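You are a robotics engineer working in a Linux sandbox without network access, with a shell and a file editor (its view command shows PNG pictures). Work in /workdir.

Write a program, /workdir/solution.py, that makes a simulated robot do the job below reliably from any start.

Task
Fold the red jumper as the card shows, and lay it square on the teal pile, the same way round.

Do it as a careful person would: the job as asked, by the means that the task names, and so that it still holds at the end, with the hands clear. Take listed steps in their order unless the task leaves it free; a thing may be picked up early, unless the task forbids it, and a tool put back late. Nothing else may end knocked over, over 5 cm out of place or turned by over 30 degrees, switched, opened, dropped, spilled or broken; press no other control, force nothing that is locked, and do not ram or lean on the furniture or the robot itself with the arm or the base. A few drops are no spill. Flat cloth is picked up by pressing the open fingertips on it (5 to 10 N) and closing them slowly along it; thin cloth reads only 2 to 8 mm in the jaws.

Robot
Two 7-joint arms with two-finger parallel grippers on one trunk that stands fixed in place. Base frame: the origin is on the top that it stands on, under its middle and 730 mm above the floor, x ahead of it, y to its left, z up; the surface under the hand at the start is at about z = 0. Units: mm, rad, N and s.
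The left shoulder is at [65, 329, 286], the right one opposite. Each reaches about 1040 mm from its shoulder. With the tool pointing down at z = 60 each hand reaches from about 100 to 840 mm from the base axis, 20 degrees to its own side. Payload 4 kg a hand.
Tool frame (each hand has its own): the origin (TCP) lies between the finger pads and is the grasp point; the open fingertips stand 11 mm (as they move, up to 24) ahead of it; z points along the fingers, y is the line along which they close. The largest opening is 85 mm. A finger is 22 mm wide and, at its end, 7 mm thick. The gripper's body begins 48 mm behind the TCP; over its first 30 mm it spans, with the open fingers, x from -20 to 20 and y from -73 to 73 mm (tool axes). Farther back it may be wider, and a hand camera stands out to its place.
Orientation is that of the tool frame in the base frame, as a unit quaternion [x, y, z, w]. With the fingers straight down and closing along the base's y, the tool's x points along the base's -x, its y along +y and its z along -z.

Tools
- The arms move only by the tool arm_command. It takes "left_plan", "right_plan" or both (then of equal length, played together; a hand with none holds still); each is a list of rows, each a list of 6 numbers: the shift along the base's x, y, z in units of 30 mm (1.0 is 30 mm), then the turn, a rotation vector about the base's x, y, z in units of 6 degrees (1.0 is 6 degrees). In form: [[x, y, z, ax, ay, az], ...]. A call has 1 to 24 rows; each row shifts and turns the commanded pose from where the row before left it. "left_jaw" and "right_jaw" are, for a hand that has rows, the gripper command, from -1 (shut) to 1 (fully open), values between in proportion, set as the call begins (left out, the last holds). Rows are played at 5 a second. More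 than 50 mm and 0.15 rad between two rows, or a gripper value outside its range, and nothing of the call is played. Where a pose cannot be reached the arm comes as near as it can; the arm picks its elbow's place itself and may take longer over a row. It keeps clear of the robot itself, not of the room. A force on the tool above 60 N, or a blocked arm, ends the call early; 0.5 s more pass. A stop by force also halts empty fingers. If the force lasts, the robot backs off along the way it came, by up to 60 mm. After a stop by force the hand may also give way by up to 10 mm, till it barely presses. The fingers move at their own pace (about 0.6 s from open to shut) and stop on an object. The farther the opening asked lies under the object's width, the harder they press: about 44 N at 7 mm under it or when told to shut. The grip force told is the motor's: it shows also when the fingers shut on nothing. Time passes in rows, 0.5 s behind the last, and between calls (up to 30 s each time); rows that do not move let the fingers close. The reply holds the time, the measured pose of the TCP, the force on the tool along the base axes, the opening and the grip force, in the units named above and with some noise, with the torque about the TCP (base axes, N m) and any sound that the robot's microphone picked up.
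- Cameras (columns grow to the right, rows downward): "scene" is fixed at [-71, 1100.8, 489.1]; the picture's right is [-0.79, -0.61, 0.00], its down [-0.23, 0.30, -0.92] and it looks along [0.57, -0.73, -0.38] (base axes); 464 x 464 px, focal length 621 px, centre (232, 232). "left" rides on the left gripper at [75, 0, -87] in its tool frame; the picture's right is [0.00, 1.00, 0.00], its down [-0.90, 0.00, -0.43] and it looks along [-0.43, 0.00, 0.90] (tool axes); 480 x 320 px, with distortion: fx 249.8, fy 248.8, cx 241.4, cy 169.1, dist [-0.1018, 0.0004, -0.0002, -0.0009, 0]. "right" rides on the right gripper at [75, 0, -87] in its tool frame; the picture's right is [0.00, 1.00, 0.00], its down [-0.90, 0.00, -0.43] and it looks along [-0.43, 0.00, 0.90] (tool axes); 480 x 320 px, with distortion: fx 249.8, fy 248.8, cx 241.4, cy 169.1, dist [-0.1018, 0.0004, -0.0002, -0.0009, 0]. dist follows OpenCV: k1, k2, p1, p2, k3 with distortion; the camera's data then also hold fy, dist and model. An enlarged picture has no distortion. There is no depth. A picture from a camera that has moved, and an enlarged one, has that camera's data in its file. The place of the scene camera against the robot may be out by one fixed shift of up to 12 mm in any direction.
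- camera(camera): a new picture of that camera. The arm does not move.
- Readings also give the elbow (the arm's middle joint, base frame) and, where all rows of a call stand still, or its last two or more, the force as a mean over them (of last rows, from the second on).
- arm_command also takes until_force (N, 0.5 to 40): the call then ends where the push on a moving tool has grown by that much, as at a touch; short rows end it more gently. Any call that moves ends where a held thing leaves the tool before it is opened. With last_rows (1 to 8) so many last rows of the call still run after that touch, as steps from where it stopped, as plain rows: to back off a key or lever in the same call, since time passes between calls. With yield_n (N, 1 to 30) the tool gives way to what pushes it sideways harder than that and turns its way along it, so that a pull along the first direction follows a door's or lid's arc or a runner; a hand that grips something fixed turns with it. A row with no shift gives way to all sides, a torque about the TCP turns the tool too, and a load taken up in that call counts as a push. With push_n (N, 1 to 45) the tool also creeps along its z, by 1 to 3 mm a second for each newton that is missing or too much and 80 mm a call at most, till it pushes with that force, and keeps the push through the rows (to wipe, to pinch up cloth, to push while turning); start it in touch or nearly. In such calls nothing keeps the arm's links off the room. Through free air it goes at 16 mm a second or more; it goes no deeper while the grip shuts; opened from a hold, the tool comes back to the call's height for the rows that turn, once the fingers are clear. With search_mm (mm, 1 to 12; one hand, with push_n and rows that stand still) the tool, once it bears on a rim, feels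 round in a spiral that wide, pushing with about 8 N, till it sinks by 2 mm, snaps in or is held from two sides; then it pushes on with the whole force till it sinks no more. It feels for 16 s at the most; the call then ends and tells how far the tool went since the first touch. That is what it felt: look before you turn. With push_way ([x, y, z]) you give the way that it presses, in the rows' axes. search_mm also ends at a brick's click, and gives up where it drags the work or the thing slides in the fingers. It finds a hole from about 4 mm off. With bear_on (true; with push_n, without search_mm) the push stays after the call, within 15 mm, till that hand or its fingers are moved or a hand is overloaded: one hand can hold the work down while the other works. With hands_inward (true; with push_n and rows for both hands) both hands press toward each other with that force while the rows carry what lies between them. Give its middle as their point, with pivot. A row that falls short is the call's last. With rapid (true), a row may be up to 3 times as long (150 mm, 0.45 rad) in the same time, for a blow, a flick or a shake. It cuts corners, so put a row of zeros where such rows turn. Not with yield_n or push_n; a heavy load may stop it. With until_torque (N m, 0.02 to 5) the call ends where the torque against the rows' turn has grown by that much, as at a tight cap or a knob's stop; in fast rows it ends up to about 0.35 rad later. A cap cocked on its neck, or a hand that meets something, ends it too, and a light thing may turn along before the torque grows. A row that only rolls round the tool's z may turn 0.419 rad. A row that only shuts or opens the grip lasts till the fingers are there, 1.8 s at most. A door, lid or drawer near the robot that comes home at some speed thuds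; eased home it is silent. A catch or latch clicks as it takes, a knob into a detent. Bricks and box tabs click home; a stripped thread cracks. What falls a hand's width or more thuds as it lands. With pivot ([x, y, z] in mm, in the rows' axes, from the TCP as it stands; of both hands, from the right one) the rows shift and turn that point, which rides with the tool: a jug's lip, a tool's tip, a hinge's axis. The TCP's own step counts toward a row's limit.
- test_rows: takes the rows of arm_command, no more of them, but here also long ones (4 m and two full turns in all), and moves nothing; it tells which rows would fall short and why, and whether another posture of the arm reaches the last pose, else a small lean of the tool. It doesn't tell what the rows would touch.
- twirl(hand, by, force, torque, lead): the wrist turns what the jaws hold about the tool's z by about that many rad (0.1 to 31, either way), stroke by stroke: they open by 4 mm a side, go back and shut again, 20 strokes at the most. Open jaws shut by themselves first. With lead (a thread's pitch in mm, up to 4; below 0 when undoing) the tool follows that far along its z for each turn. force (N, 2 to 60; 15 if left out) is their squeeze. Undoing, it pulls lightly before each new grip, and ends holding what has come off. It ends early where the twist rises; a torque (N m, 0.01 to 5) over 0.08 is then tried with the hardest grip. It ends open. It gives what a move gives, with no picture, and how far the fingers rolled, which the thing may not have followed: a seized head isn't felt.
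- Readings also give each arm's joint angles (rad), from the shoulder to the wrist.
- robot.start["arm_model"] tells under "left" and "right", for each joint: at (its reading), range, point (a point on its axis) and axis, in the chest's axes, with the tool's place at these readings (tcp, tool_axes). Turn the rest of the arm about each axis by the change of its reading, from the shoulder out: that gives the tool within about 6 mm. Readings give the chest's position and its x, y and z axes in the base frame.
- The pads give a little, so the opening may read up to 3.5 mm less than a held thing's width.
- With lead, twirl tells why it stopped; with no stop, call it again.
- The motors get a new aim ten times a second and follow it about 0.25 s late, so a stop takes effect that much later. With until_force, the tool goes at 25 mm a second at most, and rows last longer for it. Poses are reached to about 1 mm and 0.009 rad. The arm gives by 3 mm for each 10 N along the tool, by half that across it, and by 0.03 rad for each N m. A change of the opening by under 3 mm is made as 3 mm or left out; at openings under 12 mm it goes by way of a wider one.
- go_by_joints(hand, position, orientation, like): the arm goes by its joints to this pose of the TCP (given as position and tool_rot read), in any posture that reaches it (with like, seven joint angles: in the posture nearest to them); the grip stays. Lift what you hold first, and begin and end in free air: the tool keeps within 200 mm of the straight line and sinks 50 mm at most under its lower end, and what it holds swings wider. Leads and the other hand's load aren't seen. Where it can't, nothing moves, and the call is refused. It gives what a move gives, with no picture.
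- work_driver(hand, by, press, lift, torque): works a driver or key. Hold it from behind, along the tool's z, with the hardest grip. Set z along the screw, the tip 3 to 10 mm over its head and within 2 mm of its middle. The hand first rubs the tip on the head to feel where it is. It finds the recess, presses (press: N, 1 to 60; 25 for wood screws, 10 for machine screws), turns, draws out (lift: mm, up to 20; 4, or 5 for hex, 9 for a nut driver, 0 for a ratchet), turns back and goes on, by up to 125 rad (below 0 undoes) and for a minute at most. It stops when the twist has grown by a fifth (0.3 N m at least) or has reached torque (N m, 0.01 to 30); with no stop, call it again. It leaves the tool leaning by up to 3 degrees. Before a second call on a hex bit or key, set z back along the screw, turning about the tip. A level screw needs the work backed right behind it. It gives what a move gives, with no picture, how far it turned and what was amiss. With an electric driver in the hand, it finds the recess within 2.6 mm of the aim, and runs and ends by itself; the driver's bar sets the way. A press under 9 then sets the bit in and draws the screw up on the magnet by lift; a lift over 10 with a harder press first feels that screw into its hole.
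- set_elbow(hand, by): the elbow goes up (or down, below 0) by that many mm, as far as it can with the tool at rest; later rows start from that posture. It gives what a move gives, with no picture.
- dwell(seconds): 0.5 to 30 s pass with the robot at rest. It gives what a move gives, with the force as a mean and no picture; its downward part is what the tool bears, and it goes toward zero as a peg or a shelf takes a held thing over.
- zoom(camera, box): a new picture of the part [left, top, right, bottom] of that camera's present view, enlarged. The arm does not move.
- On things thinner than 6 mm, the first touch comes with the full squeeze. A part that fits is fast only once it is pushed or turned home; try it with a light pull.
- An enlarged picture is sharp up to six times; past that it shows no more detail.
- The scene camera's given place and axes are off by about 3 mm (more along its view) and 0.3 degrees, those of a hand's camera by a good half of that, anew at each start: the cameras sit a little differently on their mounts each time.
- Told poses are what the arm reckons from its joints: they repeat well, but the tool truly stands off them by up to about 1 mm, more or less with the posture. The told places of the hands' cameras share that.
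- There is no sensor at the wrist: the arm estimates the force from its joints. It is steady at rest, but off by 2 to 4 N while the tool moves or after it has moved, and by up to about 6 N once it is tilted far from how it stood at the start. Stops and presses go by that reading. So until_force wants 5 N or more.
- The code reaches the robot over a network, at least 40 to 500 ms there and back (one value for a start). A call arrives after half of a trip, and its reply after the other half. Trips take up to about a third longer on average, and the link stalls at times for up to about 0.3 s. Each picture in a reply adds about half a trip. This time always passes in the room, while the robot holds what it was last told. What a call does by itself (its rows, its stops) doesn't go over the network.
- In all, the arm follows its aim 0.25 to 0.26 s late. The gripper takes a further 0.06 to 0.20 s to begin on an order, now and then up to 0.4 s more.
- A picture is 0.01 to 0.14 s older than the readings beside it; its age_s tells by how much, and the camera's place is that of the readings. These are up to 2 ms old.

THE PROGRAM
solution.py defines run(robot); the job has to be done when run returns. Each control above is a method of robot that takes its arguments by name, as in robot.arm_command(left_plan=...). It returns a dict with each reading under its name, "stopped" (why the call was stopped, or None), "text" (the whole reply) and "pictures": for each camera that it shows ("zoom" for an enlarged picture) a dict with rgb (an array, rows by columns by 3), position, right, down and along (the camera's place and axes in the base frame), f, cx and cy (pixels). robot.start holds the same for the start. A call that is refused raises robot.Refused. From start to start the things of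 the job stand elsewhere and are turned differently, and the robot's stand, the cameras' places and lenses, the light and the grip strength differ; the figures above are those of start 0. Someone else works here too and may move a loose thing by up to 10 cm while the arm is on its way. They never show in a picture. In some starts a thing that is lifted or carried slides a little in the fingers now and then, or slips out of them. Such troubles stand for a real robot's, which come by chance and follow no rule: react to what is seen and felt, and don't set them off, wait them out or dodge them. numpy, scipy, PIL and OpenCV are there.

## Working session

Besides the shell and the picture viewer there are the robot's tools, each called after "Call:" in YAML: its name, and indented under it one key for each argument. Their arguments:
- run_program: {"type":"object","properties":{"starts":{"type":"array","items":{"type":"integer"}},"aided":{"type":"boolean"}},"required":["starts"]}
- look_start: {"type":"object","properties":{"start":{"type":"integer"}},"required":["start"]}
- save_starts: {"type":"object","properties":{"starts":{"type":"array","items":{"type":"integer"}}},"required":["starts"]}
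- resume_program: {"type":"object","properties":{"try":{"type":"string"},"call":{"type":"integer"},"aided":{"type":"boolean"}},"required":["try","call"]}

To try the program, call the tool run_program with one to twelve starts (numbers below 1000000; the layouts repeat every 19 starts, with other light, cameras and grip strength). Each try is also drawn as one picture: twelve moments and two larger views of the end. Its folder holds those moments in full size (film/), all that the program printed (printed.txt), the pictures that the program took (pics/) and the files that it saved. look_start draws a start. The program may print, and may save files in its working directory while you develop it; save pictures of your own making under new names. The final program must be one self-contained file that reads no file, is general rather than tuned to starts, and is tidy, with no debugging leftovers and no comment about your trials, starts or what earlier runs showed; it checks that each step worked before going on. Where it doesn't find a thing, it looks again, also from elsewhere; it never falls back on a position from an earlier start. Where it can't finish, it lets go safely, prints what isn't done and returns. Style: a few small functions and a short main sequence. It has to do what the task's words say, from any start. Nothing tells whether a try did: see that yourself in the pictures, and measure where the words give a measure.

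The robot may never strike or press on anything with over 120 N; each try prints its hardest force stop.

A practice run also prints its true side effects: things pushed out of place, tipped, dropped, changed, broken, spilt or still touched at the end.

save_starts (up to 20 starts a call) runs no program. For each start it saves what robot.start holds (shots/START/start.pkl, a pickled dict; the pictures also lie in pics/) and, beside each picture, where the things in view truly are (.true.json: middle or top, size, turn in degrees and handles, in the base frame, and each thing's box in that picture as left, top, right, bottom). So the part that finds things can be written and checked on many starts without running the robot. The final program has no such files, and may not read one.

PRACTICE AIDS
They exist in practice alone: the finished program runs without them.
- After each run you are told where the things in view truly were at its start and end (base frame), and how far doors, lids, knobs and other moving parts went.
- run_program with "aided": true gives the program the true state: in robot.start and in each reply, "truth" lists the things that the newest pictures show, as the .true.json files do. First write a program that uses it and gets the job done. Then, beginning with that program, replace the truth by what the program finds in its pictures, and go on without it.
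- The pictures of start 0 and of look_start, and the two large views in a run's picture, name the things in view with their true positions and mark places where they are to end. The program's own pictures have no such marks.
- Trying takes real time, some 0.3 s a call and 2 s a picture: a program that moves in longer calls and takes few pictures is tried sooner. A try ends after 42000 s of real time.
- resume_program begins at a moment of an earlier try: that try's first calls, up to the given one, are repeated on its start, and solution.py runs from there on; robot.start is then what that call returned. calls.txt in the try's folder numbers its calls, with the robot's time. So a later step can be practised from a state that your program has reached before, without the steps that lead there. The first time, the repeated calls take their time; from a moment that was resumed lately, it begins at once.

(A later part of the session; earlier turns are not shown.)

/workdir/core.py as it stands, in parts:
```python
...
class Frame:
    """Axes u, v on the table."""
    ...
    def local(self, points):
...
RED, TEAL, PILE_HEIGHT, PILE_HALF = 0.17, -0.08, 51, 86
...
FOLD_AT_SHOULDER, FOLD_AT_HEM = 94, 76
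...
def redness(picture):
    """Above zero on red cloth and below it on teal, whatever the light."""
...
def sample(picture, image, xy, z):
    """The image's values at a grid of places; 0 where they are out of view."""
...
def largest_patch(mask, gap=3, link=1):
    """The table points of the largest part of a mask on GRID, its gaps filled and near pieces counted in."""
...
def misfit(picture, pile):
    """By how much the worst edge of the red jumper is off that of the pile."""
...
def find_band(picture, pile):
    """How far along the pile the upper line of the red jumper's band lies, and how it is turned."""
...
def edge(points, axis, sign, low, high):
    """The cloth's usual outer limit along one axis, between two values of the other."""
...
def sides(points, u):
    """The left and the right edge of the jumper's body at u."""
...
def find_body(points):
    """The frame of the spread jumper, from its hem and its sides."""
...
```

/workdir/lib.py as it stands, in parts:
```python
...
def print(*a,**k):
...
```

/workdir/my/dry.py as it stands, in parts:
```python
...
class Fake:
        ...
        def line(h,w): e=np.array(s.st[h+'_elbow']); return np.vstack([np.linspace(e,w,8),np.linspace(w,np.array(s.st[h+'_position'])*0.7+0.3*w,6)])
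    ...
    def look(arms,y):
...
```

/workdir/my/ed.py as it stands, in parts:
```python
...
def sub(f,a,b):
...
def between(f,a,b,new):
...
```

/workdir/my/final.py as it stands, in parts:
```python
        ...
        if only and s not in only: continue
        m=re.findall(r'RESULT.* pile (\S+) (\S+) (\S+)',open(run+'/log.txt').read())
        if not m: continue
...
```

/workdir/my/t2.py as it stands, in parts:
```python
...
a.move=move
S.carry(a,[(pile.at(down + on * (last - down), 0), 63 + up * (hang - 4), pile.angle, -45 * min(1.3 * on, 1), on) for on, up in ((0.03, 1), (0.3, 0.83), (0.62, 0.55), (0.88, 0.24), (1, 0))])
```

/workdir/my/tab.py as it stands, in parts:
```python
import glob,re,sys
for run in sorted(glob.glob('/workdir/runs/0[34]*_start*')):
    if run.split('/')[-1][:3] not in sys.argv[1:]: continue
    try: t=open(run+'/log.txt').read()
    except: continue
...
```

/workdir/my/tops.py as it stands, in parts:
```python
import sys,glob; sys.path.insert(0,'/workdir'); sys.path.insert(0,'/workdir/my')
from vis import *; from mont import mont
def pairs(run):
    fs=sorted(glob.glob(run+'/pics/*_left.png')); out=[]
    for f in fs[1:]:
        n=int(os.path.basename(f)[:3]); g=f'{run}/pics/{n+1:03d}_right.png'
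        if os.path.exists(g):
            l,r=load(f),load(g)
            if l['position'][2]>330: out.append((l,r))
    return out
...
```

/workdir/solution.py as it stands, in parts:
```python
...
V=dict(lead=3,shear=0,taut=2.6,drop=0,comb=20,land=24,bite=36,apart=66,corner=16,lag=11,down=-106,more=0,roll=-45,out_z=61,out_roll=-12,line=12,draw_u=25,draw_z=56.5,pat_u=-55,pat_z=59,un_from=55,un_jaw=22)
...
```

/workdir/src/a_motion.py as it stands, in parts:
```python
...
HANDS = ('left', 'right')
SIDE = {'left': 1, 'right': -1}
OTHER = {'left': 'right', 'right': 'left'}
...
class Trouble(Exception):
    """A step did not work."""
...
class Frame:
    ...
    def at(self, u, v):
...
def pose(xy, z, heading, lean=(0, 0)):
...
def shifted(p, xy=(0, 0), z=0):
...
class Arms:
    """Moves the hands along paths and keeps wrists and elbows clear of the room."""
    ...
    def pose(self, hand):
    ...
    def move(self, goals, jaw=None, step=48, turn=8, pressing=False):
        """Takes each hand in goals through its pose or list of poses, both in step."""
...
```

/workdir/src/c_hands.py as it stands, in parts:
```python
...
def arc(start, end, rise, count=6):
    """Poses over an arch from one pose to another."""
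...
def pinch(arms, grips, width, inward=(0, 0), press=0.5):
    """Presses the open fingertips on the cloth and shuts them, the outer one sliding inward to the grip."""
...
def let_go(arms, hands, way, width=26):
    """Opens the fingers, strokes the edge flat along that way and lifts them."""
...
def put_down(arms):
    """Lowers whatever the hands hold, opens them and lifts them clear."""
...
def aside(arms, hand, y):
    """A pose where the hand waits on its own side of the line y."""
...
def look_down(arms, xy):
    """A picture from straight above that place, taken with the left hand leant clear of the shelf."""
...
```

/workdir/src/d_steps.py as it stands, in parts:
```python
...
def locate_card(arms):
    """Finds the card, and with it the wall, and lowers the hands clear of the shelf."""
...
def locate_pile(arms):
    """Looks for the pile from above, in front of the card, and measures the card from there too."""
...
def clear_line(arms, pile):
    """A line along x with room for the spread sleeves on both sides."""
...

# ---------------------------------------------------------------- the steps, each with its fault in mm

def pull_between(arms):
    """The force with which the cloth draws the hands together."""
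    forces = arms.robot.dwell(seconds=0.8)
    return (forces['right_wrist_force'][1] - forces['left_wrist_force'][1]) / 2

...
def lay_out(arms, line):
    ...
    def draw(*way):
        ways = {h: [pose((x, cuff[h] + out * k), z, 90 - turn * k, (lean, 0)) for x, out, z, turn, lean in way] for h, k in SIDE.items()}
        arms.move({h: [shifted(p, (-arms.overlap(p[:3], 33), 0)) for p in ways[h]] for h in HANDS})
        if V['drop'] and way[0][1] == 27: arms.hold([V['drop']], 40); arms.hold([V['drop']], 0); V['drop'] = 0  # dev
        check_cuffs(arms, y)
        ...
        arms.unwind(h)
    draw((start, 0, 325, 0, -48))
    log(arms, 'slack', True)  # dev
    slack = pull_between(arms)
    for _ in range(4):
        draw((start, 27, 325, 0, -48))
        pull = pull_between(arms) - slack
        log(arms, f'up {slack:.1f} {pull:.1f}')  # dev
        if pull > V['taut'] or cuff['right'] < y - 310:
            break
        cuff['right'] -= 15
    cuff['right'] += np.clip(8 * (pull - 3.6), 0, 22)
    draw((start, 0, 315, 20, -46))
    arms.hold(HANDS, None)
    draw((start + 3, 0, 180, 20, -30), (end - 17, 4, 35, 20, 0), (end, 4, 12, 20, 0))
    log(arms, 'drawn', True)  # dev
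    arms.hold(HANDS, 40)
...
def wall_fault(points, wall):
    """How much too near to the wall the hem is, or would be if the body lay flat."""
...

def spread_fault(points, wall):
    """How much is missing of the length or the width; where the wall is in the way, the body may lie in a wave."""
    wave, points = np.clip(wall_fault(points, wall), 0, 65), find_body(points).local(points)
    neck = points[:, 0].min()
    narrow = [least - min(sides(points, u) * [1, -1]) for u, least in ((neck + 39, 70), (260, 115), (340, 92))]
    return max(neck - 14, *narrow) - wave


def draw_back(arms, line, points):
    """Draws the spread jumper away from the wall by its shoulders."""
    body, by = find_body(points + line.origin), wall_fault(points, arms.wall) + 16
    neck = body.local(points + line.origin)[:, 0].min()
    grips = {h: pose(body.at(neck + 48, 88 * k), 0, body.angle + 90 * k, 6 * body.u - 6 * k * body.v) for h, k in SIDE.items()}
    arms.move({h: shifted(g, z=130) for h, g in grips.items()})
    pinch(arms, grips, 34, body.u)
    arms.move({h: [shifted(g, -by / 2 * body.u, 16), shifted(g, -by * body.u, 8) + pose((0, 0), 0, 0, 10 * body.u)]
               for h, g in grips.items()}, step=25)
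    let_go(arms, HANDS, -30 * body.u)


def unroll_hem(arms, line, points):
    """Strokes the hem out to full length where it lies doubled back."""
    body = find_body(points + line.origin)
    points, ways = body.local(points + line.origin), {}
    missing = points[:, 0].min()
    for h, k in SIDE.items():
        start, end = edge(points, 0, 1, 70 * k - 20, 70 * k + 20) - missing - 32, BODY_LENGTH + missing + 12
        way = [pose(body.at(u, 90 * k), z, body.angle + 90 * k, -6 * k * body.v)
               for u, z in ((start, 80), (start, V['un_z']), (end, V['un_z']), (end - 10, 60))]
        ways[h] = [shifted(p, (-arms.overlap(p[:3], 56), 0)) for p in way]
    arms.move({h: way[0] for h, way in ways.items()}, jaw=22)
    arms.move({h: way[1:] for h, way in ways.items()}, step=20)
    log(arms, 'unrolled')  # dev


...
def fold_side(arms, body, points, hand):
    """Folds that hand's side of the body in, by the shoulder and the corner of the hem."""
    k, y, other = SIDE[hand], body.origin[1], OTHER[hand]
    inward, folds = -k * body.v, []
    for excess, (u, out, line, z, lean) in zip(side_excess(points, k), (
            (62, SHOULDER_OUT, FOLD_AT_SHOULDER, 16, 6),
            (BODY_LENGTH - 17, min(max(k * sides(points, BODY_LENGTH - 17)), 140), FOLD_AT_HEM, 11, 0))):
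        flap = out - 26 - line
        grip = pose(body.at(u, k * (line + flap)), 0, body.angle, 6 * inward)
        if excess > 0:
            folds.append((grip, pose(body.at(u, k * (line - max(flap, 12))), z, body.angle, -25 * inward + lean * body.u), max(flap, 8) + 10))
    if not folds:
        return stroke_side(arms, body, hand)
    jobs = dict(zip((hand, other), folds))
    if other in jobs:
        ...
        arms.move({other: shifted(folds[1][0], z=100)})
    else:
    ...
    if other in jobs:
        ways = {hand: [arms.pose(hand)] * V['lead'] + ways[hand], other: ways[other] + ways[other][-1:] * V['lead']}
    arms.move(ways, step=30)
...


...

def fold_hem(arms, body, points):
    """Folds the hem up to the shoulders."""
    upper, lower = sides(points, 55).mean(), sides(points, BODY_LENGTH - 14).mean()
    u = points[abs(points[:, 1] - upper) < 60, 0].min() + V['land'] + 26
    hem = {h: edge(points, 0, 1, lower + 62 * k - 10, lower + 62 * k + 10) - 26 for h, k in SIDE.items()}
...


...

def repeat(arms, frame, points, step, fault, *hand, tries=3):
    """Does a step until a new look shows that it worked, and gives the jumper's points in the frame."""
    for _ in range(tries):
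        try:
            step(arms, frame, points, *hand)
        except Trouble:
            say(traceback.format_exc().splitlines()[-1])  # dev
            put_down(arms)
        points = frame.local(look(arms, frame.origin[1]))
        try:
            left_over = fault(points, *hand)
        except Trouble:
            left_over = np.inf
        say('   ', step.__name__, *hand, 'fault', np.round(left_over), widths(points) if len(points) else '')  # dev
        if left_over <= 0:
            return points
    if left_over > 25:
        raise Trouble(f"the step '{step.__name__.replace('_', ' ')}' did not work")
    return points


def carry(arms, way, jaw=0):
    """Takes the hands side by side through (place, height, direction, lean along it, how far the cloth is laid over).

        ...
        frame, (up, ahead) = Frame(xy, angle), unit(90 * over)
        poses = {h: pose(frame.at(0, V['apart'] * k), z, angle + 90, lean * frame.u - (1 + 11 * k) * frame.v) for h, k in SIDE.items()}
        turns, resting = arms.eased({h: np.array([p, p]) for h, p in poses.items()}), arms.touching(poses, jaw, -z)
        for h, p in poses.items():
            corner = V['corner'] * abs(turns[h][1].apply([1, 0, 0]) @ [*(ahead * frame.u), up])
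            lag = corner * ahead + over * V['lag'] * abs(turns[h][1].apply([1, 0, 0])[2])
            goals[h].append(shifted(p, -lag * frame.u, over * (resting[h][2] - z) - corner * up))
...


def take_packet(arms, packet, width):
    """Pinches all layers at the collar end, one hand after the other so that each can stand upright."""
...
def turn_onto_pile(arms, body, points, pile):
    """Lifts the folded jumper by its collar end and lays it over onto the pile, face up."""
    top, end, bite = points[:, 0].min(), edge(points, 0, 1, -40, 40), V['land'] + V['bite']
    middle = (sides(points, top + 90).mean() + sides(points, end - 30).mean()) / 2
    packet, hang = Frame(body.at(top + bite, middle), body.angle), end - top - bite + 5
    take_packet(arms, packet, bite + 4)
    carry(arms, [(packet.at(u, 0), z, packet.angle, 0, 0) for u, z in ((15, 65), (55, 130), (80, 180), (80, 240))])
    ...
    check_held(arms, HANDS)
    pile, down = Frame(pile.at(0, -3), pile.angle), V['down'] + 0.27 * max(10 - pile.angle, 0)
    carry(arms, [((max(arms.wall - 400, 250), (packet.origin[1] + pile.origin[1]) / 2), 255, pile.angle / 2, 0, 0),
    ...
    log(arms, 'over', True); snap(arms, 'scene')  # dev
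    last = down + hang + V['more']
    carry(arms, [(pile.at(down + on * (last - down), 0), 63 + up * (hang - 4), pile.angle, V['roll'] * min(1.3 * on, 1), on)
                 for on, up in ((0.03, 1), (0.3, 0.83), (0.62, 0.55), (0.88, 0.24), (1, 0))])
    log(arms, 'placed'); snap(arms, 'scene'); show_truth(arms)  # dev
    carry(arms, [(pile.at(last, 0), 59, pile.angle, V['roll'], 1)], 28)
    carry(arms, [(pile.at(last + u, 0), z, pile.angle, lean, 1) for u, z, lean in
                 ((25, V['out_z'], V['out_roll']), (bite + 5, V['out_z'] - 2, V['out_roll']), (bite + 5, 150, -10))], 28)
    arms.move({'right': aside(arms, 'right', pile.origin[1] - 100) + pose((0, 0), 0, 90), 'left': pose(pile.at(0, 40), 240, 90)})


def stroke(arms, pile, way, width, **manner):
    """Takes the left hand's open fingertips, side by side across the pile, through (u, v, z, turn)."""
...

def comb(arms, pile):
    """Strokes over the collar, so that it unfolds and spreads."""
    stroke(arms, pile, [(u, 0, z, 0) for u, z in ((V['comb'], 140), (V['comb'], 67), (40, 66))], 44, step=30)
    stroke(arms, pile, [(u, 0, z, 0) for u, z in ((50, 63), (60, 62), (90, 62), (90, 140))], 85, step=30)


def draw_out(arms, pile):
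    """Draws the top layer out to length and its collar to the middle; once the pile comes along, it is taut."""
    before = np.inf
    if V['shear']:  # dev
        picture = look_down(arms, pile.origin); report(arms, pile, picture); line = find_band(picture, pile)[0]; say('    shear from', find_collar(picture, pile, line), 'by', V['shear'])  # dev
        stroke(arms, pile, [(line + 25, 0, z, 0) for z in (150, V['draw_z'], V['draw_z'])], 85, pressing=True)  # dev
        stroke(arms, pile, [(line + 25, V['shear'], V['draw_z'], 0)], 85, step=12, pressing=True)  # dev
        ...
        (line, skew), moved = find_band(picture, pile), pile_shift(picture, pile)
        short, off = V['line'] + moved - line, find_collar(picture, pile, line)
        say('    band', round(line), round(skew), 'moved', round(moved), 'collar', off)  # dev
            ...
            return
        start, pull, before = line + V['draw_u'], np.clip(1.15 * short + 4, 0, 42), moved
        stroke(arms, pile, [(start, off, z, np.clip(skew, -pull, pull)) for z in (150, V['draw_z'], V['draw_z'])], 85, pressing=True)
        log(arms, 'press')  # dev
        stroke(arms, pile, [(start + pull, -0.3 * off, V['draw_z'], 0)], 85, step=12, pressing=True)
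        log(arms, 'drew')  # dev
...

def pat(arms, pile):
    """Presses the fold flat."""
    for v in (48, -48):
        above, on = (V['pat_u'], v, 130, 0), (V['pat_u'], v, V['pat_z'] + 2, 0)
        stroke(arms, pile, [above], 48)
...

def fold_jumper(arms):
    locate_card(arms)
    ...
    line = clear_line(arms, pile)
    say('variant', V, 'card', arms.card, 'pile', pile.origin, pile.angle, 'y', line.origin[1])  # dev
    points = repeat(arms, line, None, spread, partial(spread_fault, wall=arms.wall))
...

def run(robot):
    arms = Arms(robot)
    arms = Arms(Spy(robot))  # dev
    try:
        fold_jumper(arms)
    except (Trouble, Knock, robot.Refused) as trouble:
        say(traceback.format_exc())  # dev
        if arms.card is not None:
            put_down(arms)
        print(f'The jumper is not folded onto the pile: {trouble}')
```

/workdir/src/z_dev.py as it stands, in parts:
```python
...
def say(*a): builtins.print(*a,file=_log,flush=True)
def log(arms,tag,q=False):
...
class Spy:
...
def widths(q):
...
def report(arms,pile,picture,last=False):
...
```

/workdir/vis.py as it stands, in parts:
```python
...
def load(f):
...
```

```bash
cd /workdir && python3 my/tab.py 034 035 036 039; cat > my/precomb.py <<'E'
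import sys,glob,re; sys.path.insert(0,'/workdir'); sys.path.insert(0,'/workdir/my')
from tops import *
import core as S
for run in sorted(glob.glob('/workdir/runs/039_*')):
    m=re.findall(r'RESULT.* pile (\S+) (\S+) (\S+)',open(run+'/log.txt').read())
    if not m: continue
    x,y,a=map(float,m[-1]); fs=sorted(glob.glob(run+'/pics/*_left.png'))[-1-len(m):-1]; pile=S.Frame((x,y),a); out=[]
    for f in fs:
        p=load(f); q=pile.local(S.largest_patch(S.sample(p,S.redness(p),S.GRID,78)>S.RED,15))
        try: line,sk=S.find_band(p,pile)
        except S.Trouble: line=sk=np.nan
        out.append('end %3.0f mid %3.0f line %3.0f fold %3.0f mis %2.0f'%(S.edge(q,0,1,-60,60),S.edge(q,0,1,-25,25),line,S.edge(q,0,-1,-60,60),S.misfit(p,pile)))
    print(run[-4:],' | '.join(out[:2]+out[-1:]))
E
python3 my/precomb.py
```

```text
 876 L2    74/-86 w10.8/ 6.8  8.1/ 5.9 |  -93  62  -81  85 n  56  16 z 70 t 98 |  -71  88  -83  95 n  99  34 z 47 t 99 b 24   9 |  -77  87  -82  94 n  97  33 z 49 t 92
 880 L6    89/-80 w 7.7/ 8.8  6.4/ 5.1 | -103  58  -67  85 n  55  -0 z 65 t 99 |  -97  66  -70  87 n  70   3 z 55 t 97 b -8   3 |  -91  79  -70  87 n  84   6 z 53 t 94
 885 L11   79/-83 w 7.2/ 7.5  6.4/ 7.2 | -105  58  -81  73 n  46 -10 z 57 t101 | -103  58  -82  74 n  52  -6 z 58 t 99 b-27   2 |  -64  99  -78  78 n 103  -8 z 58 t 93
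 889 L15   93/-74 w 9.9/ 7.1  5.9/ 6.8 |  -96  71  -76  81 n  56  11 z 62 t101 |  -94  71  -79  81 n  64  11 z 58 t101 b-16   4 |  -79  88  -81  82 n  90  12 z 56 t 93
 892 L18  82/-105 w 7.2/ 6.5  6.5/ 6.0 |  -90  67  -88  88 n  64  15 z 55 t 96 |  -81  82  -90  90 n  87  13 z 53 t 93 b  7   7 |  -83  84  -90  90 n  89  13 z 52 t 87
 896 L3    91/-86 w 8.0/ 8.3  7.1/ 7.7 |  -95  69  -83  80 n  65  -9 z 55 t 98 |  -80  88  -81  86 n  96  -3 z 49 t 97 b 14   0 |  -83  88  -81  86 n  95  -1 z 50 t 92
 901 L8    84/-86 w 9.2/ 6.8  7.2/ 6.4 |  -93  69  -74  82 n  63  -8 z 71 t101 |  -90  72  -77  83 n  71  -7 z 56 t 97 b -1  -5 |  -84  83  -76  82 n  84  -3 z 54 t 91
 905 L12   76/-79 w 4.5/ 9.1  4.0/ 6.7 |  -91  83  -77  80 n  60   1 z 57 t 97 |  -80  84  -81  85 n  88   3 z 59 t 95 b  7   1 |  -83  84  -79  85 n  86   4 z 59 t 90
 907 L14   88/-89 w 3.8/ 7.3  3.5/ 5.9 |  -95  79  -82  78 n  64  -9 z 67 t 94 |  -81  87  -81  86 n  95  -0 z 54 t 92 b  9  -1 |  -84  86  -82  85 n  93  -1 z 55 t 90
 909 L16   88/-85 w 6.5/ 8.3  5.6/ 7.7 |  -87  76  -74  79 n  66 -11 z 63 t 98 |  -77  82  -87  81 n  88 -26 z 55 t 99 b  9  -1 |  -81  82  -86  77 n  86 -27 z 56 t 95
 914 L2    93/-89 w 8.4/ 6.3  6.6/ 5.9 |  -85  81  -78  83 n  76  -2 z 63 t100 |  -78  86  -82  85 n  90  -4 z 57 t 96 b 10  -1 |  -80  85  -80  84 n  89  -5 z 57 t 91
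 923 L11   84/-80 w10.8/ 5.0  6.8/ 5.0 |  -91  65  -76  88 n  63  13 z 55 t 97 |  -81  80  -75  87 n  85  15 z 54 t 97 b  4   7 |  -81  82  -85  83 n  90   5 z 53 t 92
 928 L16   95/-83 w 6.0/ 7.2  4.8/ 6.4 |  -92  80  -84  83 n  59 -11 z 57 t 98 |  -90  81  -85  81 n  67  -8 z 58 t 95 b-13   3 |  -75  94  -84  86 n  86  -5 z 58 t 90
 930 L18   93/-83 w 6.4/ 4.5  5.1/ 4.5 |  -92  77  -78  84 n  58  -2 z 68 t 97 |  -80  81  -77  88 n  84   5 z 56 t 95 b  8   5 |  -85  80  -78  86 n  81   3 z 56 t 89
 931 L0    73/-79 w19.6/ 8.8  6.8/ 7.2 |  -92  70  -73  81 n  64  -2 z 68 t 95 |  -83  81  -77  83 n  88   7 z 53 t 94 b  5  -4 |  -82  84  -78  79 n  93  -2 z 52 t 90
 937 L6    88/-96 w 6.8/ 6.8  6.8/ 6.1 |  -93  81  -80  87 n  56  -4 z 57 t 95 |  -85  82  -88  88 n  74  -3 z 58 t 94 b -2   5 |  -81  85  -82  96 n  83   1 z 61 t 88
 941 L10   80/-85 w 4.7/ 8.2  4.3/ 8.2 |  -88  69  -84  78 n  70  -9 z 55 t 97 |  -79  82  -89  79 n  90  -9 z 54 t 95 b 10   3 |  -80  85  -87  83 n  95   0 z 51 t 89
 944 L13   80/-92 w 8.0/ 8.0  6.9/ 7.1 |  -93  61  -75  80 n  54  -1 z 74 t 99 |  -79  83  -81  83 n  87   4 z 58 t 97 b  7  -3 |  -78  87  -77  84 n  90   6 z 62 t 94
1033 L7   115/-92 w 3.6/ 8.8  3.6/ 8.0 | -110  30  -95  86 n  28 -21 z 53 t101 | -110  30  -95  87 n  28 -21 z 53 t101 b-44  -2 |  -89  52  -91  93 n  55  -2 z 55 t 95
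1071 L7    82/-76 w12.4/ 8.0  6.7/ 4.8 |  -95  73  -81  83 n  77  11 z 56 t 98 |  -90  84  -82  86 n  89  15 z 55 t 98 b  6   7 |  -88  90  -88  83 n  96   1 z 54 t 90
1090 L7   105/-78 w 4.8/ 7.2  4.4/ 6.4 |  -99  72  -88  89 n  76  -0 z 53 t 93 |  -99  73  -88  89 n  78   2 z 53 t 92 b -5   1 |  -93  83  -91  93 n  88  -5 z 53 t 86
 959 L9   108/-77 w 8.8/ 9.4  3.8/ 5.2 | -105  63  -82 103 n  50 -27 z 55 t100 | -105  64  -83 103 n  57 -13 z 55 t 97 b-25  -2 |  -88  84  -86 103 n  87 -11 z 56 t 89
 960 L10   90/-85 w 5.2/ 6.0  4.5/ 4.8 |  -90  72  -84  85 n  78 -14 z 57 t 99 |  -89  75  -88  87 n  81 -15 z 55 t 99 b  1  -2 |  -83  86  -76  91 n  94   4 z 53 t 90
 964 L14   86/-84 w 8.4/ 5.3  7.7/ 5.3 |  -87  77  -85  91 n  81  10 z 56 t 94 |  -69  93  -85  95 n 104  15 z 40 t 93 b 32   2 |  -74  94  -95  84 n 104  -1 z 40 t 89
 979 L10   85/-87 w 6.7/ 8.4  6.1/ 7.1 |  -88  76  -79  79 n  72   9 z 61 t 97 |  -80  83  -85  80 n  90   8 z 56 t 96 b  8   3 |  -83  83  -86  78 n  89   7 z 56 t 94
1299 L7    78/-90 w 6.4/ 7.2  4.9/ 5.2 | -101  64  -82  81 n  61  -9 z 57 t 95 |  -90  79  -85  84 n  82  -8 z 53 t 94 b  4  -4 |  -91  79  -85  86 n  84  -4 z 53 t 90
1337 L7   89/-101 w 7.6/ 4.4  6.4/ 3.9 | -103  59  -81  93 n  61  12 z 56 t 97 |  -95  76  -81  96 n  82  19 z 53 t 97 b -6   2 |  -87  86  -81  89 n  93   5 z 53 t 93
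1344 L14  87/-119 w 8.3/ 2.6  7.7/ 2.6 |  -63  94  -75 111 n 109   2 z 52 t 97 |  -37  98  -67 122 n 126  14 z 23 t103 b 44 -20 |  -44  94  -99  69 n 102 -53 z 16 t 95
1356 L7    72/-90 w 4.0/ 7.2  7.5/ 5.2 |  -85  79  -79  82 n  76  -3 z 57 t 98 |  -75  87  -82  84 n  90  -4 z 55 t100 b 13  -7 |  -81  86  -78  83 n  89  -5 z 55 t 96
1359 L10  76/-100 w 7.7/ 4.3  6.5/ 4.1 |  -86  74  -84  93 n  74  13 z 63 t 96 |  -69  92  -82  94 n 102  23 z 40 t 99 b 28   6 |  -73  93  -85  87 n 102  12 z 42 t 95
1375 L7    75/-73 w 6.5/ 6.5  5.7/ 5.3 |  -97  65  -81  83 n  66   1 z 66 t 97 |  -90  76  -81  85 n  80  11 z 53 t 98 b -1   1 |  -85  84  -85  80 n  89   5 z 53 t 92
1413 L7    98/-94 w 7.1/ 7.1  4.8/ 4.8 |  -99  61  -84  79 n  64 -17 z 53 t 98 |  -99  64  -85  83 n  68 -17 z 53 t 95 b -9  -7 |  -91  80  -82  89 n  85  -8 z 53 t 89
1432 L7    83/-68 w10.4/ 6.0  4.8/ 4.8 |  -90  78  -87  78 n  82  -5 z 53 t 96 |  -71  93  -85  86 n 103  -1 z 40 t101 b 29  -9 |  -76  92  -87  83 n 102  -3 z 42 t 91
1299 end  64 mid  62 line -16 fold -100 mis 22 | end  78 mid  77 line   5 fold -90 mis  7 | end  80 mid  79 line   6 fold -90 mis  6
1337 end  59 mid  59 line -23 fold -103 mis 27 | end  76 mid  77 line  -6 fold -94 mis 10 | end  86 mid  86 line   7 fold -87 mis  4
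1344 end  94 mid  94 line  19 fold -65 mis 24 | end  97 mid  97 line  44 fold -38 mis 48 | end  94 mid 100 line  50 fold -44 mis 42
1356 end  79 mid  79 line  -4 fold -85 mis  8 | end  87 mid  86 line  13 fold -75 mis 11 | end  86 mid  86 line  11 fold -79 mis  8
1359 end  74 mid  74 line  -5 fold -85 mis 12 | end  93 mid  94 line  28 fold -68 mis 17 | end  94 mid  92 line  25 fold -72 mis 13
1375 end  66 mid  65 line -16 fold -97 mis 22 | end  76 mid  75 line  -1 fold -89 mis 11 | end  84 mid  84 line   9 fold -84 mis  5
1413 end  61 mid  63 line -12 fold -99 mis 25 | end  65 mid  67 line  -9 fold -98 mis 22 | end  79 mid  79 line   6 fold -91 mis  6
1432 end  79 mid  80 line  -0 fold -89 mis  8 | end  93 mid  92 line  30 fold -71 mis 15 | end  92 mid  92 line  25 fold -76 mis 10
```

```bash
cd /workdir && N=4 RES=1.0 python3 my/pilestages.py 039 "1359 1432 1337 1375"
```

```text
(no output)
```

View /workdir/my/m.png

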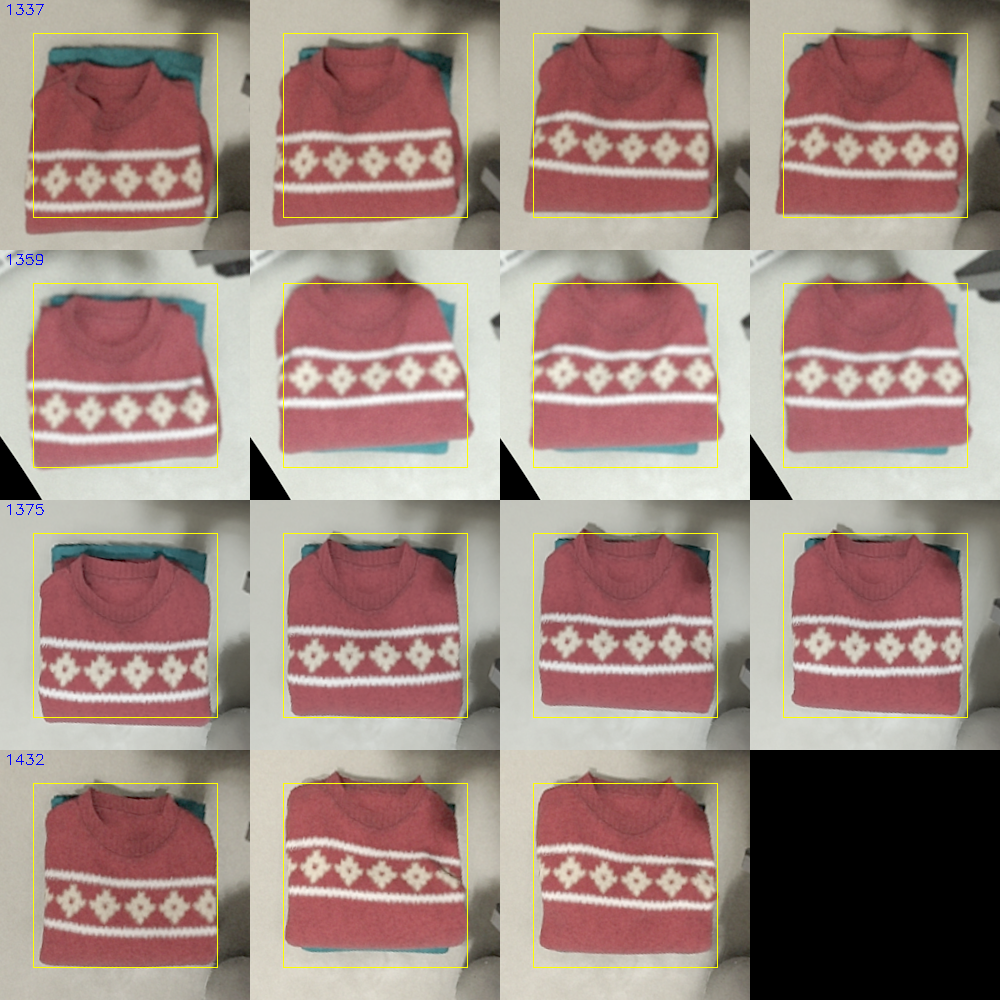

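```bash
cd /workdir && cat my/ed.py && cat my/dry.py && grep -n "" runs/039_start1344/calls.txt | sed -n '95,150p' | cut -c1-150; grep -o "card .*" runs/039_start1344/log.txt | head -1
```

```text
A,B,C,D,Z='src/a_motion.py','src/b_vision.py','src/c_hands.py','src/d_steps.py','src/z_dev.py'
def sub(f,a,b):
    s=open(f).read(); assert s.count(a)==1,(f,a,s.count(a)); open(f,'w').write(s.replace(a,b))
def between(f,a,b,new):
    s=open(f).read(); assert s.count(a)==1 and s.count(b)==1,(s.count(a),s.count(b)); open(f,'w').write(s[:s.index(a)]+new+s[s.index(b):])
"""dry run of solution.py against a fake robot with made-up silhouettes: dry.py layout..."""
import sys,os,json,glob; sys.path.insert(0,'/workdir'); sys.path.insert(0,'/workdir/my')
import numpy as np, pickle, cv2
from scipy.spatial.transform import Rotation as Rot
import solution as S
from heaps import truth
LAY={0:(558,605,288,612,-74),1:(610,670,336,649,-54),2:(554,309,273,418,-115),3:(605,410,326,434,-102),4:(411,722,122,725,-71),5:(557,318,288,343,-71),6:(614,325,331,268,-66),7:(459,474,186,491,-83),8:(613,417,334,461,-109),9:(610,702,330,678,-81),10:(508,684,228,646,-123),11:(607,362,336,388,-93),12:(555,346,272,388,-111),13:(606,684,328,644,-90),14:(561,670,278,641,-123),15:(606,446,320,398,-109),16:(604,428,323,444,-90),17:(610,620,329,684,-115),18:(563,459,285,397,-97)}
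class Fake:
    class Refused(Exception): pass
    def __init__(s,k):
        s.start=pickle.load(open(f'/workdir/shots/{k}/start.pkl','rb')); s.st=dict(s.start); s.n=0; s.sw={h:0 for h in S.HANDS}; s.said=-9; s.L=LAY[k%19]
    def out(s): s.st['stopped']=None; return dict(s.st)
    def fix(s,h):
        p=np.array(s.st[h+'_position']); R=Rot.from_quat(s.st[h+'_tool_rot']); w=p-R.apply([0,0,310]); a=S.Arms(s); a.state=s.st
        j=S.joint_angles(h,w,R,s.sw[h]); s.st[h+'_joint angles']=j.round(2).tolist(); s.st[h+'_elbow']=S.elbow_at(h,w,s.sw[h]).round().tolist(); d=np.linalg.norm(w-S.shoulder(h))
        o=S.OTHER[h]; ow=np.array(s.st[o+'_position'])-Rot.from_quat(s.st[o+'_tool_rot']).apply([0,0,310])
        def line(h,w): e=np.array(s.st[h+'_elbow']); return np.vstack([np.linspace(e,w,8),np.linspace(w,np.array(s.st[h+'_position'])*0.7+0.3*w,6)])
        gap=S.length(line(h,w)[:,None]-line(o,ow)[None]).min()
        cam=p+R.apply([75,0,-87]); cx,cy=s.L[:2]; near=[q.round() for q in (cam,*np.linspace(p,w,6)[1:]) if (q[2]<300 and abs(q[1]-cy)<255 and q[0]>cx-76+0.5*q[2]-50) or q[0]>cx+135-(22 if q is cam else 55)]
        e=np.array(s.st[h+'_elbow']); arm=np.vstack([np.linspace(S.shoulder(h),e,8),np.linspace(e,w,10)]); shelf=np.hypot(np.maximum(cx+135-250-arm[:,0],0),np.maximum(608-arm[:,2],0))
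        if shelf[7]<72 or shelf.min()<52: near.append(f'shelf {shelf[7]:.0f} {shelf.min():.0f}')
        if e[1]<cy-1052: near.append(f'side {e}')
        if os.environ.get('TRACE') and int(os.environ['TRACE'])>s.n>20 and s.n%2==0 and h==os.environ.get('H','right'): print(s.n,h,p.round(),w.round(),e,round(s.sw[h]),np.array2string(j,precision=2),round(shelf.min()))
        if (d>733 or d<250 or j[5]>2 or gap<135 or near) and s.n>s.said+5: s.said=s.n; print('   KIN',h,p.round(),w.round(),round(d),np.array2string(j,precision=2),'gap',round(gap),near)
    def go_by_joints(s,hand,position,orientation,like):
        s.st[hand+'_position']=position; s.st[hand+'_tool_rot']=orientation; a=S.Arms(s); a.state=s.st; p=a.pose(hand)
        s.sw[hand]=min(range(-30,70,3),key=lambda w:abs(S.joint_angles(hand,S.wrist_at(p),S.rotation(p),w)-like)[:4].sum()); s.fix(hand); return s.out()
    def set_elbow(s,hand,by):
        a=S.Arms(s); a.state=s.st; w=S.wrist_at(a.pose(hand)); z=s.st[hand+'_elbow'][2]+by; k=1 if s.sw[hand]>=0 else -1
        s.sw[hand]=k*min(range(10,90),key=lambda q:abs(S.elbow_at(hand,w,k*q)[2]-z)); s.fix(hand); return s.out()
    def arm_command(s,**a):
        n=len(a.get('left_plan',a.get('right_plan'))); assert 1<=n<=24
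        for h in S.HANDS:
            if h+'_jaw' in a: s.st[h+'_width']=max((a[h+'_jaw']+1)*42.5,7)
        for i in range(n):
            s.n+=1
            for h in S.HANDS:
                if h+'_plan' in a:
                    r=np.array(a[h+'_plan'][i]); assert np.linalg.norm(r[:3])*30<=50 and np.radians(np.linalg.norm(r[3:])*6)<=0.15,r
                    p0,R0=np.array(s.st[h+'_position']),Rot.from_quat(s.st[h+'_tool_rot']); R1=Rot.from_rotvec(r[3:]*6,degrees=True)*R0
                    s.sw[h]=float(S.drifting(h,np.array([p0-R0.apply([0,0,310]),p0+r[:3]*30-R1.apply([0,0,310])]),Rot.concatenate([R0,R1]),s.sw[h])[-1,0])
                    s.st[h+'_position']=(s.st[h+'_position']+r[:3]*30).tolist(); s.st[h+'_tool_rot']=(Rot.from_rotvec(r[3:]*6,degrees=True)*Rot.from_quat(s.st[h+'_tool_rot'])).as_quat().tolist(); s.fix(h)
        return s.out()
    def dwell(s,seconds): return s.out()
    def camera(s,camera): return s.start
def shape(polys,o):
    m=np.zeros(S.GRID.shape[:2],np.uint8)
    for p in polys: cv2.fillPoly(m,[((np.array(p)+o-S.GRID[0,0])/2)[:,::-1].round().astype(np.int32)],1)
    return S.GRID[m>0]
def patch(k):
    L=LAY[k%19]; t=truth(k%19); c=np.array(t['centre'][:2]); oc=np.array(t['own_corners'])[:,:2]; H=S.Frame(c,S.bearing(oc[0]-oc[1])-90)
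    S.find_card=lambda p,n=None:np.array([L[0]-88.,L[1]]); S.find_pile=lambda p:S.Frame(L[2:4],L[4]+90)
    S.find_tip=lambda pts,way:H.at(34,71) if way>0 else H.at(32,-100)
    def half(k,st):
        b={0:[(0,0),(0,40),(42,148),(150,148),(355,129),(355,0)],1:[(0,0),(0,40),(20,87),(355,87),(355,0)]}[min(st,1)]
        s={0:[[(42,148),(150,148),(180,330),(140,340)]],1:[[(60,80),(170,80),(150,280),(110,280)]],2:[]}[st]
        return [[(u,k*v) for u,v in p] for p in [b]+s]
    seq=[[[(-55,129),(-55,-129),(150,-148),(150,148)],[(100,-330),(140,-330),(140,330),(100,330)]]]+[half(1,a)+half(-1,b) for a,b in ((0,0),(1,0),(1,1),(2,1),(2,2))]+[[[(0,40),(10,88),(185,88),(185,-88),(10,-88),(0,-40)]]]
    if os.environ.get('WAVE'):
        seq[0]=[[(u+30,v) for u,v in p] for p in seq[0]]; seq.insert(1,[[(min(u,325),v) for u,v in p] for p in seq[1]]); seq.insert(1,[[(min(u+55,380),v) for u,v in p] for p in seq[1]])
    def look(arms,y):
        real_look(arms,y); return shape(seq.pop(0),[min(arms.wall-425,260)+int(os.environ.get('DX',0)),y])
    S.look=look; S.report=lambda *a:None; S.misfit=lambda *a:0; S.pile_shift=lambda *a:0; S.find_collar=lambda *a:4; _b=[(-20,8),(10,0)]; S.find_band=lambda *a:_b.pop(0)
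    lp=S.largest_patch
real_look=S.look; lp=S.largest_patch
if __name__=='__main__':
    if os.environ.get('Q'): S.log=lambda *a:None
    for k in map(int,sys.argv[1:]):
        print('=====',k); patch(k); f=Fake(k); S.run(f); print('rows',f.n)
95:95 205.6 s arm_command
96:96 209.4 s arm_command
97:97 212.0 s go_by_joints
98:98 214.2 s go_by_joints
99:99 216.1 s arm_command
100:100 216.4 s camera
101:101 216.8 s camera
102:102 219.0 s arm_command
103:103 221.7 s go_by_joints
104:104 223.5 s arm_command
105:105 225.2 s arm_command
106:106 226.8 s arm_command
107:107 228.4 s arm_command
108:108 229.6 s arm_command
109:109 230.9 s arm_command
110:110 235.8 s arm_command
111:111 237.4 s arm_command
112:112 239.6 s arm_command
113:113 241.7 s arm_command
114:114 243.9 s arm_command
115:115 246.4 s go_by_joints
116:116 249.5 s go_by_joints
117:117 251.5 s arm_command
118:118 254.1 s go_by_joints
119:119 254.3 s camera
120:120 254.8 s camera
121:121 256.8 s arm_command
122:122 259.4 s go_by_joints
123:123 260.5 s set_elbow
124:124 262.2 s arm_command
125:125 263.7 s set_elbow
126:126 265.4 s arm_command
127:127 267.1 s arm_command
128:128 268.6 s arm_command
129:129 269.9 s arm_command
130:130 271.2 s arm_command
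131:131 273.4 s arm_command
132:132 275.4 s arm_command
133:133 277.5 s arm_command
134:134 279.2 s arm_command
135:135 280.9 s arm_command
136:136 282.3 s arm_command
137:137 285.9 s arm_command
138:138 287.2 s set_elbow
139:139 290.1 s go_by_joints
140:140 292.4 s arm_command
141:141 292.8 s camera
142:142 293.1 s camera
143:143 295.4 s arm_command
144:144 297.6 s arm_command
145:145 299.4 s set_elbow
146:146 301.3 s arm_command
147:147 303.7 s arm_command
148:148 305.0 s arm_command
149:149 306.5 s arm_command
150:150 309.5 s arm_command
card [472. 668.] pile [275.1 646.9] -32.38034439086914 y 23.0
```

```bash
cd /workdir && cat > /tmp/e.py <<'E'
import sys; sys.path.insert(0,'my')
from ed import *
import re
s=open(D).read()
s='\n'.join(l for l in s.split('\n') if not ("V['shear']" in l or "V['drop']" in l or (l.endswith('# dev') and "V['draw_z']" in l)))
open(D,'w').write(s)
sub(D,"say('variant', V, 'card'","say('card'")
sub(D,"pull > V['taut']","pull > TAUT")
sub(D,"(start, V['un_z']), (end, V['un_z'])","(start, 8), (end, 8)")
sub(D,"[arms.pose(hand)] * V['lead'] + ways[hand], other: ways[other] + ways[other][-1:] * V['lead']","[arms.pose(hand)] * 3 + ways[hand], other: ways[other] + ways[other][-1:] * 3")
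sub(D,".min() + V['land'] + 26",".min() + HEM_TO_NECK + 26")
sub(D,"V['apart'] * k","66 * k")
sub(D,"V['corner'] * abs","16 * abs")
sub(D,"over * V['lag'] * abs","over * 11 * abs")
sub(D,"""    top, end, bite = points[:, 0].min(), edge(points, 0, 1, -40, 40), V['land'] + V['bite']
""","""    top, end = points[:, 0].min(), edge(points, 0, 1, -40, 40)
""")
sub(D,"Frame(body.at(top + bite, middle), body.angle), end - top - bite + 5\n    take_packet(arms, packet, bite + 4)","Frame(body.at(top + BITE, middle), body.angle), end - top - BITE + 5\n    take_packet(arms, packet, BITE + 4)")
sub(D,"V['down'] + 0.27","-106 + 0.27")
sub(D,"down + hang + V['more']","down + hang")
sub(D,"V['roll'] * min","-45 * min")
sub(D,"pile.angle, V['roll'], 1)","pile.angle, -45, 1)")
sub(D,"((25, V['out_z'], V['out_roll']), (bite + 5, V['out_z'] - 2, V['out_roll']), (bite + 5, 150, -10))","((25, 61, -12), (BITE + 5, 59, -12), (BITE + 5, 150, -10))")
between(D,"def comb(","def draw_out(",'''def comb(arms, pile):
    """Strokes over the collar, so that it unfolds and spreads, but no farther than the top layer may come along."""
    late = np.clip(find_band(look_down(arms, pile.origin), pile)[0] - BAND_ON_PILE + 28, 0, 25)
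    stroke(arms, pile, [(u + late, 0, z, 0) for u, z in ((20, 140), (20, 67), (40, 66))], 44, step=30)
    stroke(arms, pile, [(u, 0, z, 0) for u, z in ((50 + late, 63), (60 + late, 62), (90, 62), (90, 140))], 85, step=30)


''')
sub(D,"V['line'] + moved - line","BAND_ON_PILE + moved - line")
sub(D,"line + V['draw_u']","line + 25")
sub(D,"(150, V['draw_z'], V['draw_z'])","(150, PRESSED, PRESSED)")
sub(D,"-0.3 * off, V['draw_z'], 0)","-0.3 * off, PRESSED, 0)")
sub(D,"(V['pat_u'], v, 130, 0), (V['pat_u'], v, V['pat_z'] + 2, 0)","(-55, v, 130, 0), (-55, v, 61, 0)")
sub(D,"each with its fault in mm\n\n","each with its fault in mm\n\nTAUT, HEM_TO_NECK, BITE, BAND_ON_PILE, PRESSED = 2.6, 24, 60, 12, PILE_HEIGHT + 5.5\n\n\n")
between(D,"def spread_fault(","def draw_back(",'''def spread_fault(points, wall):
    """How much more is missing of the length or the width than smoothing brings back."""
    wave, points = np.clip(wall_fault(points, wall), 0, 65), find_body(points).local(points)
    neck = points[:, 0].min()
    narrow = [least - min(sides(points, u) * [1, -1]) for u, least in ((neck + 39, 62), (260, 105), (340, 80))]
    return max(neck - max(60, 14 + wave), max(narrow) - wave)


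''')
sub(D,'''def fold_hem(arms''','''def tuck_shoulder(arms, body, points, hand):
    """Folds the shoulder in again where its sleeve has drawn it back out."""
    k = SIDE[hand]
    out, inward = max(k * sides(points, 75)), -k * body.v
    grip = pose(body.at(75, k * (out - 20)), 0, body.angle, 6 * inward)
    arms.move({hand: shifted(grip, z=150), OTHER[hand]: aside(arms, OTHER[hand], body.origin[1])})
    pinch(arms, {hand: grip}, 32, inward)
    arms.move({hand: arc(arms.pose(hand), pose(body.at(68, k * (2 * FOLD_AT_SHOULDER - out)), 22, body.angle, -25 * inward), 20)}, step=30)
    let_go(arms, [hand], 32 * inward)


def shoulder_fault(points, hand):
    return max(SIDE[hand] * sides(points, 75)) - FOLD_AT_SHOULDER - 13


def fold_hem(arms''')
between(D,"def repeat(","def carry(",'''def repeat(arms, frame, points, step, fault, *hand, tries=3):
    """Does a step for as long as a new look shows its fault, and gives the jumper's points in the frame."""
    def left_over():
        try:
            return np.inf if points is None else fault(points, *hand)
        except Trouble:
            return np.inf
    for _ in range(tries):
        if left_over() <= 0:
            break
        try:
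            step(arms, frame, points, *hand)
        except Trouble:
            say(traceback.format_exc().splitlines()[-1])  # dev
            put_down(arms)
        points = frame.local(look(arms, frame.origin[1]))
        say('   ', step.__name__, *hand, 'fault', np.round(left_over()), widths(points) if len(points) else '')  # dev
    if left_over() > 25:
        raise Trouble(f"the step '{step.__name__.replace('_', ' ')}' did not work")
    return points


''')
between(D,"def fold_jumper(","def run(",'''# ---------------------------------------------------------------- the job

def spread_flat(arms, line):
    """Gives the frame of the jumper, spread face down, and its points in that frame."""
    points = repeat(arms, line, None, spread, partial(spread_fault, wall=arms.wall))
    points = repeat(arms, line, points, smooth, partial(smooth_fault, wall=arms.wall), tries=7) + line.origin
    body = find_body(points)
    say('    frame', body.origin, body.angle, widths(body.local(points)))  # dev
    return body, body.local(points)


def fold(arms, body, points):
    """Sides and sleeves in, then the hem up to the shoulders."""
    for step, fault in ((fold_side, side_fault), (lay_sleeve, sleeve_fault), (tuck_shoulder, shoulder_fault)):
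        for hand in HANDS:
            points = repeat(arms, body, points, step, fault, hand)
    return repeat(arms, body, points, fold_hem, hem_fault)


def square_up(arms, pile):
    report(arms, pile, look_down(arms, pile.origin))  # dev
    comb(arms, pile)
    draw_out(arms, pile)
    pat(arms, pile)
    report(arms, pile, look_down(arms, pile.origin), True)  # dev
    if misfit(look_down(arms, pile.origin), pile) > 25:
        raise Trouble('it does not lie square on the pile')


''')
s=open(D).read(); s=s[:s.index('def run(')]+'''def run(robot):
    arms = Arms(robot)
    arms = Arms(Spy(robot))  # dev
    try:
        locate_card(arms)
        body, points = spread_flat(arms, clear_line(arms, locate_pile(arms)))
        points = fold(arms, body, points)
        pile = locate_pile(arms)
        turn_onto_pile(arms, body, points, pile)
        square_up(arms, pile)
    except (Trouble, Knock, robot.Refused) as trouble:
        say(traceback.format_exc())  # dev
        if arms.card is not None:
            put_down(arms)
        print(f'The jumper is not folded onto the pile: {trouble}')
'''
open(D,'w').write(s)
E
python3 /tmp/e.py; grep -n "V\[" src/[a-d]*.py
cat > build.sh <<'E'
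#!/bin/sh
# build.sh final | dev [extra]
cd /workdir; cat src/a_motion.py src/b_vision.py > core.py
if [ "$1" = final ]; then cat src/a_motion.py src/b_vision.py src/c_hands.py src/d_steps.py | grep -v '# dev$' > solution.py
else cat src/a_motion.py src/b_vision.py src/c_hands.py src/d_steps.py src/z_dev.py $2 > solution.py; fi
E
cat > src/x_tuck.py <<'E'
def run(robot):
    arms=Arms(Spy(robot)); arms.card=np.array([472.,668.]); body=Frame((261.4,29),1.536)
    try:
        points=body.local(look(arms,29))
        for hand in HANDS: points=repeat(arms,body,points,tuck_shoulder,shoulder_fault,hand)
        points=repeat(arms,body,points,fold_hem,hem_fault)
        pile=locate_pile(arms); turn_onto_pile(arms,body,points,pile); square_up(arms,pile)
    except Exception: say(traceback.format_exc())
E
sed -i 's/_b=\[(-20,8),(10,0)\]/_b=[(-4,0),(-20,8),(10,0)]/' my/dry.py
./build.sh final; python3 -m pyflakes solution.py 2>&1 | head; (Q=1 START=0 python3 my/dry.py 14 > /tmp/a.txt 2>&1 & Q=1 WAVE=1 DX=-8 START=0 python3 my/dry.py 7 > /tmp/b.txt 2>&1; wait); cat /tmp/a.txt /tmp/b.txt | cut -c1-200; ./build.sh dev src/x_tuck.py
```

```text
python3.13: No module named pyflakes
===== 14
   KIN right [259. 362. 275.] [238. 305. 579.] 722 [ 1.26  0.99 -0.24  0.38  0.23  1.58 -0.15] gap 129 []
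rows 755
===== 7
   KIN right [383. -20. 204.] [383. -20. 514.] 503 [ 7.65e-01  4.28e-01 -4.97e-17  1.66e+00 -0.00e+00  1.05e+00 -1.42e+00] gap 220 ['shelf 158 50']
   KIN right [ 155. -340.  347.] [ 276. -340.  633.] 409 [-1.5   0.65 -2.29  2.    0.15  1.85  0.63] gap 524 ['side [  79. -584.  621.]']
   KIN right [ 156. -328.  298.] [ 276. -328.  584.] 368 [-1.31  0.76 -2.24  2.13  0.21  1.72  0.79] gap 545 ['side [ 135. -609.  593.]']
   KIN right [ 426. -103.  104.] [ 426. -135.  412.] 434 [ 0.46  0.52 -0.04  1.91 -0.11  0.66 -1.98] gap 204 ['shelf 95 52']
   KIN left [465.  83.  32.] [465. 115. 340.] 462 [ 0.98  0.89  0.8   1.81 -0.98  0.86 -1.24] gap 125 []
   KIN right [ 384. -140.  194.] [ 384. -140.  504.] 434 [ 0.32  0.3  -0.27  1.91  0.1   0.94 -0.63] gap 341 ['shelf 165 51']
   KIN left [225. 136.  41.] [242. 162. 349.] 256 [ 1.02  0.51  0.36  2.49 -1.05  0.32  0.33] gap 131 []
   KIN left [224. 113.  47.] [233. 134. 356.] 271 [ 1.18  0.5   0.43  2.44 -0.93  0.34  0.1 ] gap 132 []
   KIN left [384. 120. 194.] [384. 120. 504.] 443 [ 0.43  0.32 -0.19  1.88  0.07  0.95 -0.65] gap 337 ['shelf 164 52']
   KIN left [ 498. -137.   25.] [ 480. -170.  333.] 654 [ 1.1   1.16  0.62  0.96 -0.49  1.19 -0.61] gap 135 []
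   KIN right [505. -76.  27.] [ 453. -129.  328.] 444 [ 0.97  0.89  0.79  1.87 -1.24  0.7  -1.02] gap 133 []
   KIN left [216. 436. 322.] [111. 373. 607.] 328 [-1.32 -0.66 -0.16  2.26 -0.36  1.21 -0.32] gap 121 []
   KIN left [217. 441. 308.] [123. 383. 598.] 322 [-1.53 -0.64 -0.26  2.28 -0.42  1.23 -0.06] gap 115 []
rows 811
```

Call:
resume_program:
  try: "039_start1344"
  call: 136
  aided: true

```text
start 1344: the program ran to its end; ended at 510 s after 110 calls; force stops 0; side effects: none; picture: runs/040_start1344/film.png
truly, at the start (base frame, mm): red jumper middle [441.0, 191.0, 24.0], its own corners (two of the hem, then the upper outer ends) [[473.0, 283.0, 5.0], [511.0, 89.0, 3.0], [457.0, 144.0, 9.0], [387.0, 196.0, 3.0]], the middle of its top edge [510.0, 201.0, 1.0], 20% lying open; folding card middle [561.0, 670.0, 133.0], turned -88.0 degrees; folded teal jumper middle [278.0, 641.0, 38.0], turned -123.0 degrees; folded teal jumper middle [285.0, 643.0, 13.0], turned -125.0 degrees
truly, at the end (base frame, mm): red jumper middle [257.0, 654.0, 64.0], its own corners (two of the hem, then the upper outer ends) [[199.0, 635.0, 69.0], [234.0, 694.0, 75.0], [273.0, 570.0, 65.0], [337.0, 663.0, 60.0]], the middle of its top edge [366.0, 599.0, 49.0], 26% lying open; folded teal jumper middle [275.0, 634.0, 38.0], turned -125.0 degrees; folded teal jumper middle [283.0, 636.0, 13.0], turned -128.0 degrees; folding card middle [561.0, 670.0, 133.0], turned -88.0 degrees
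```

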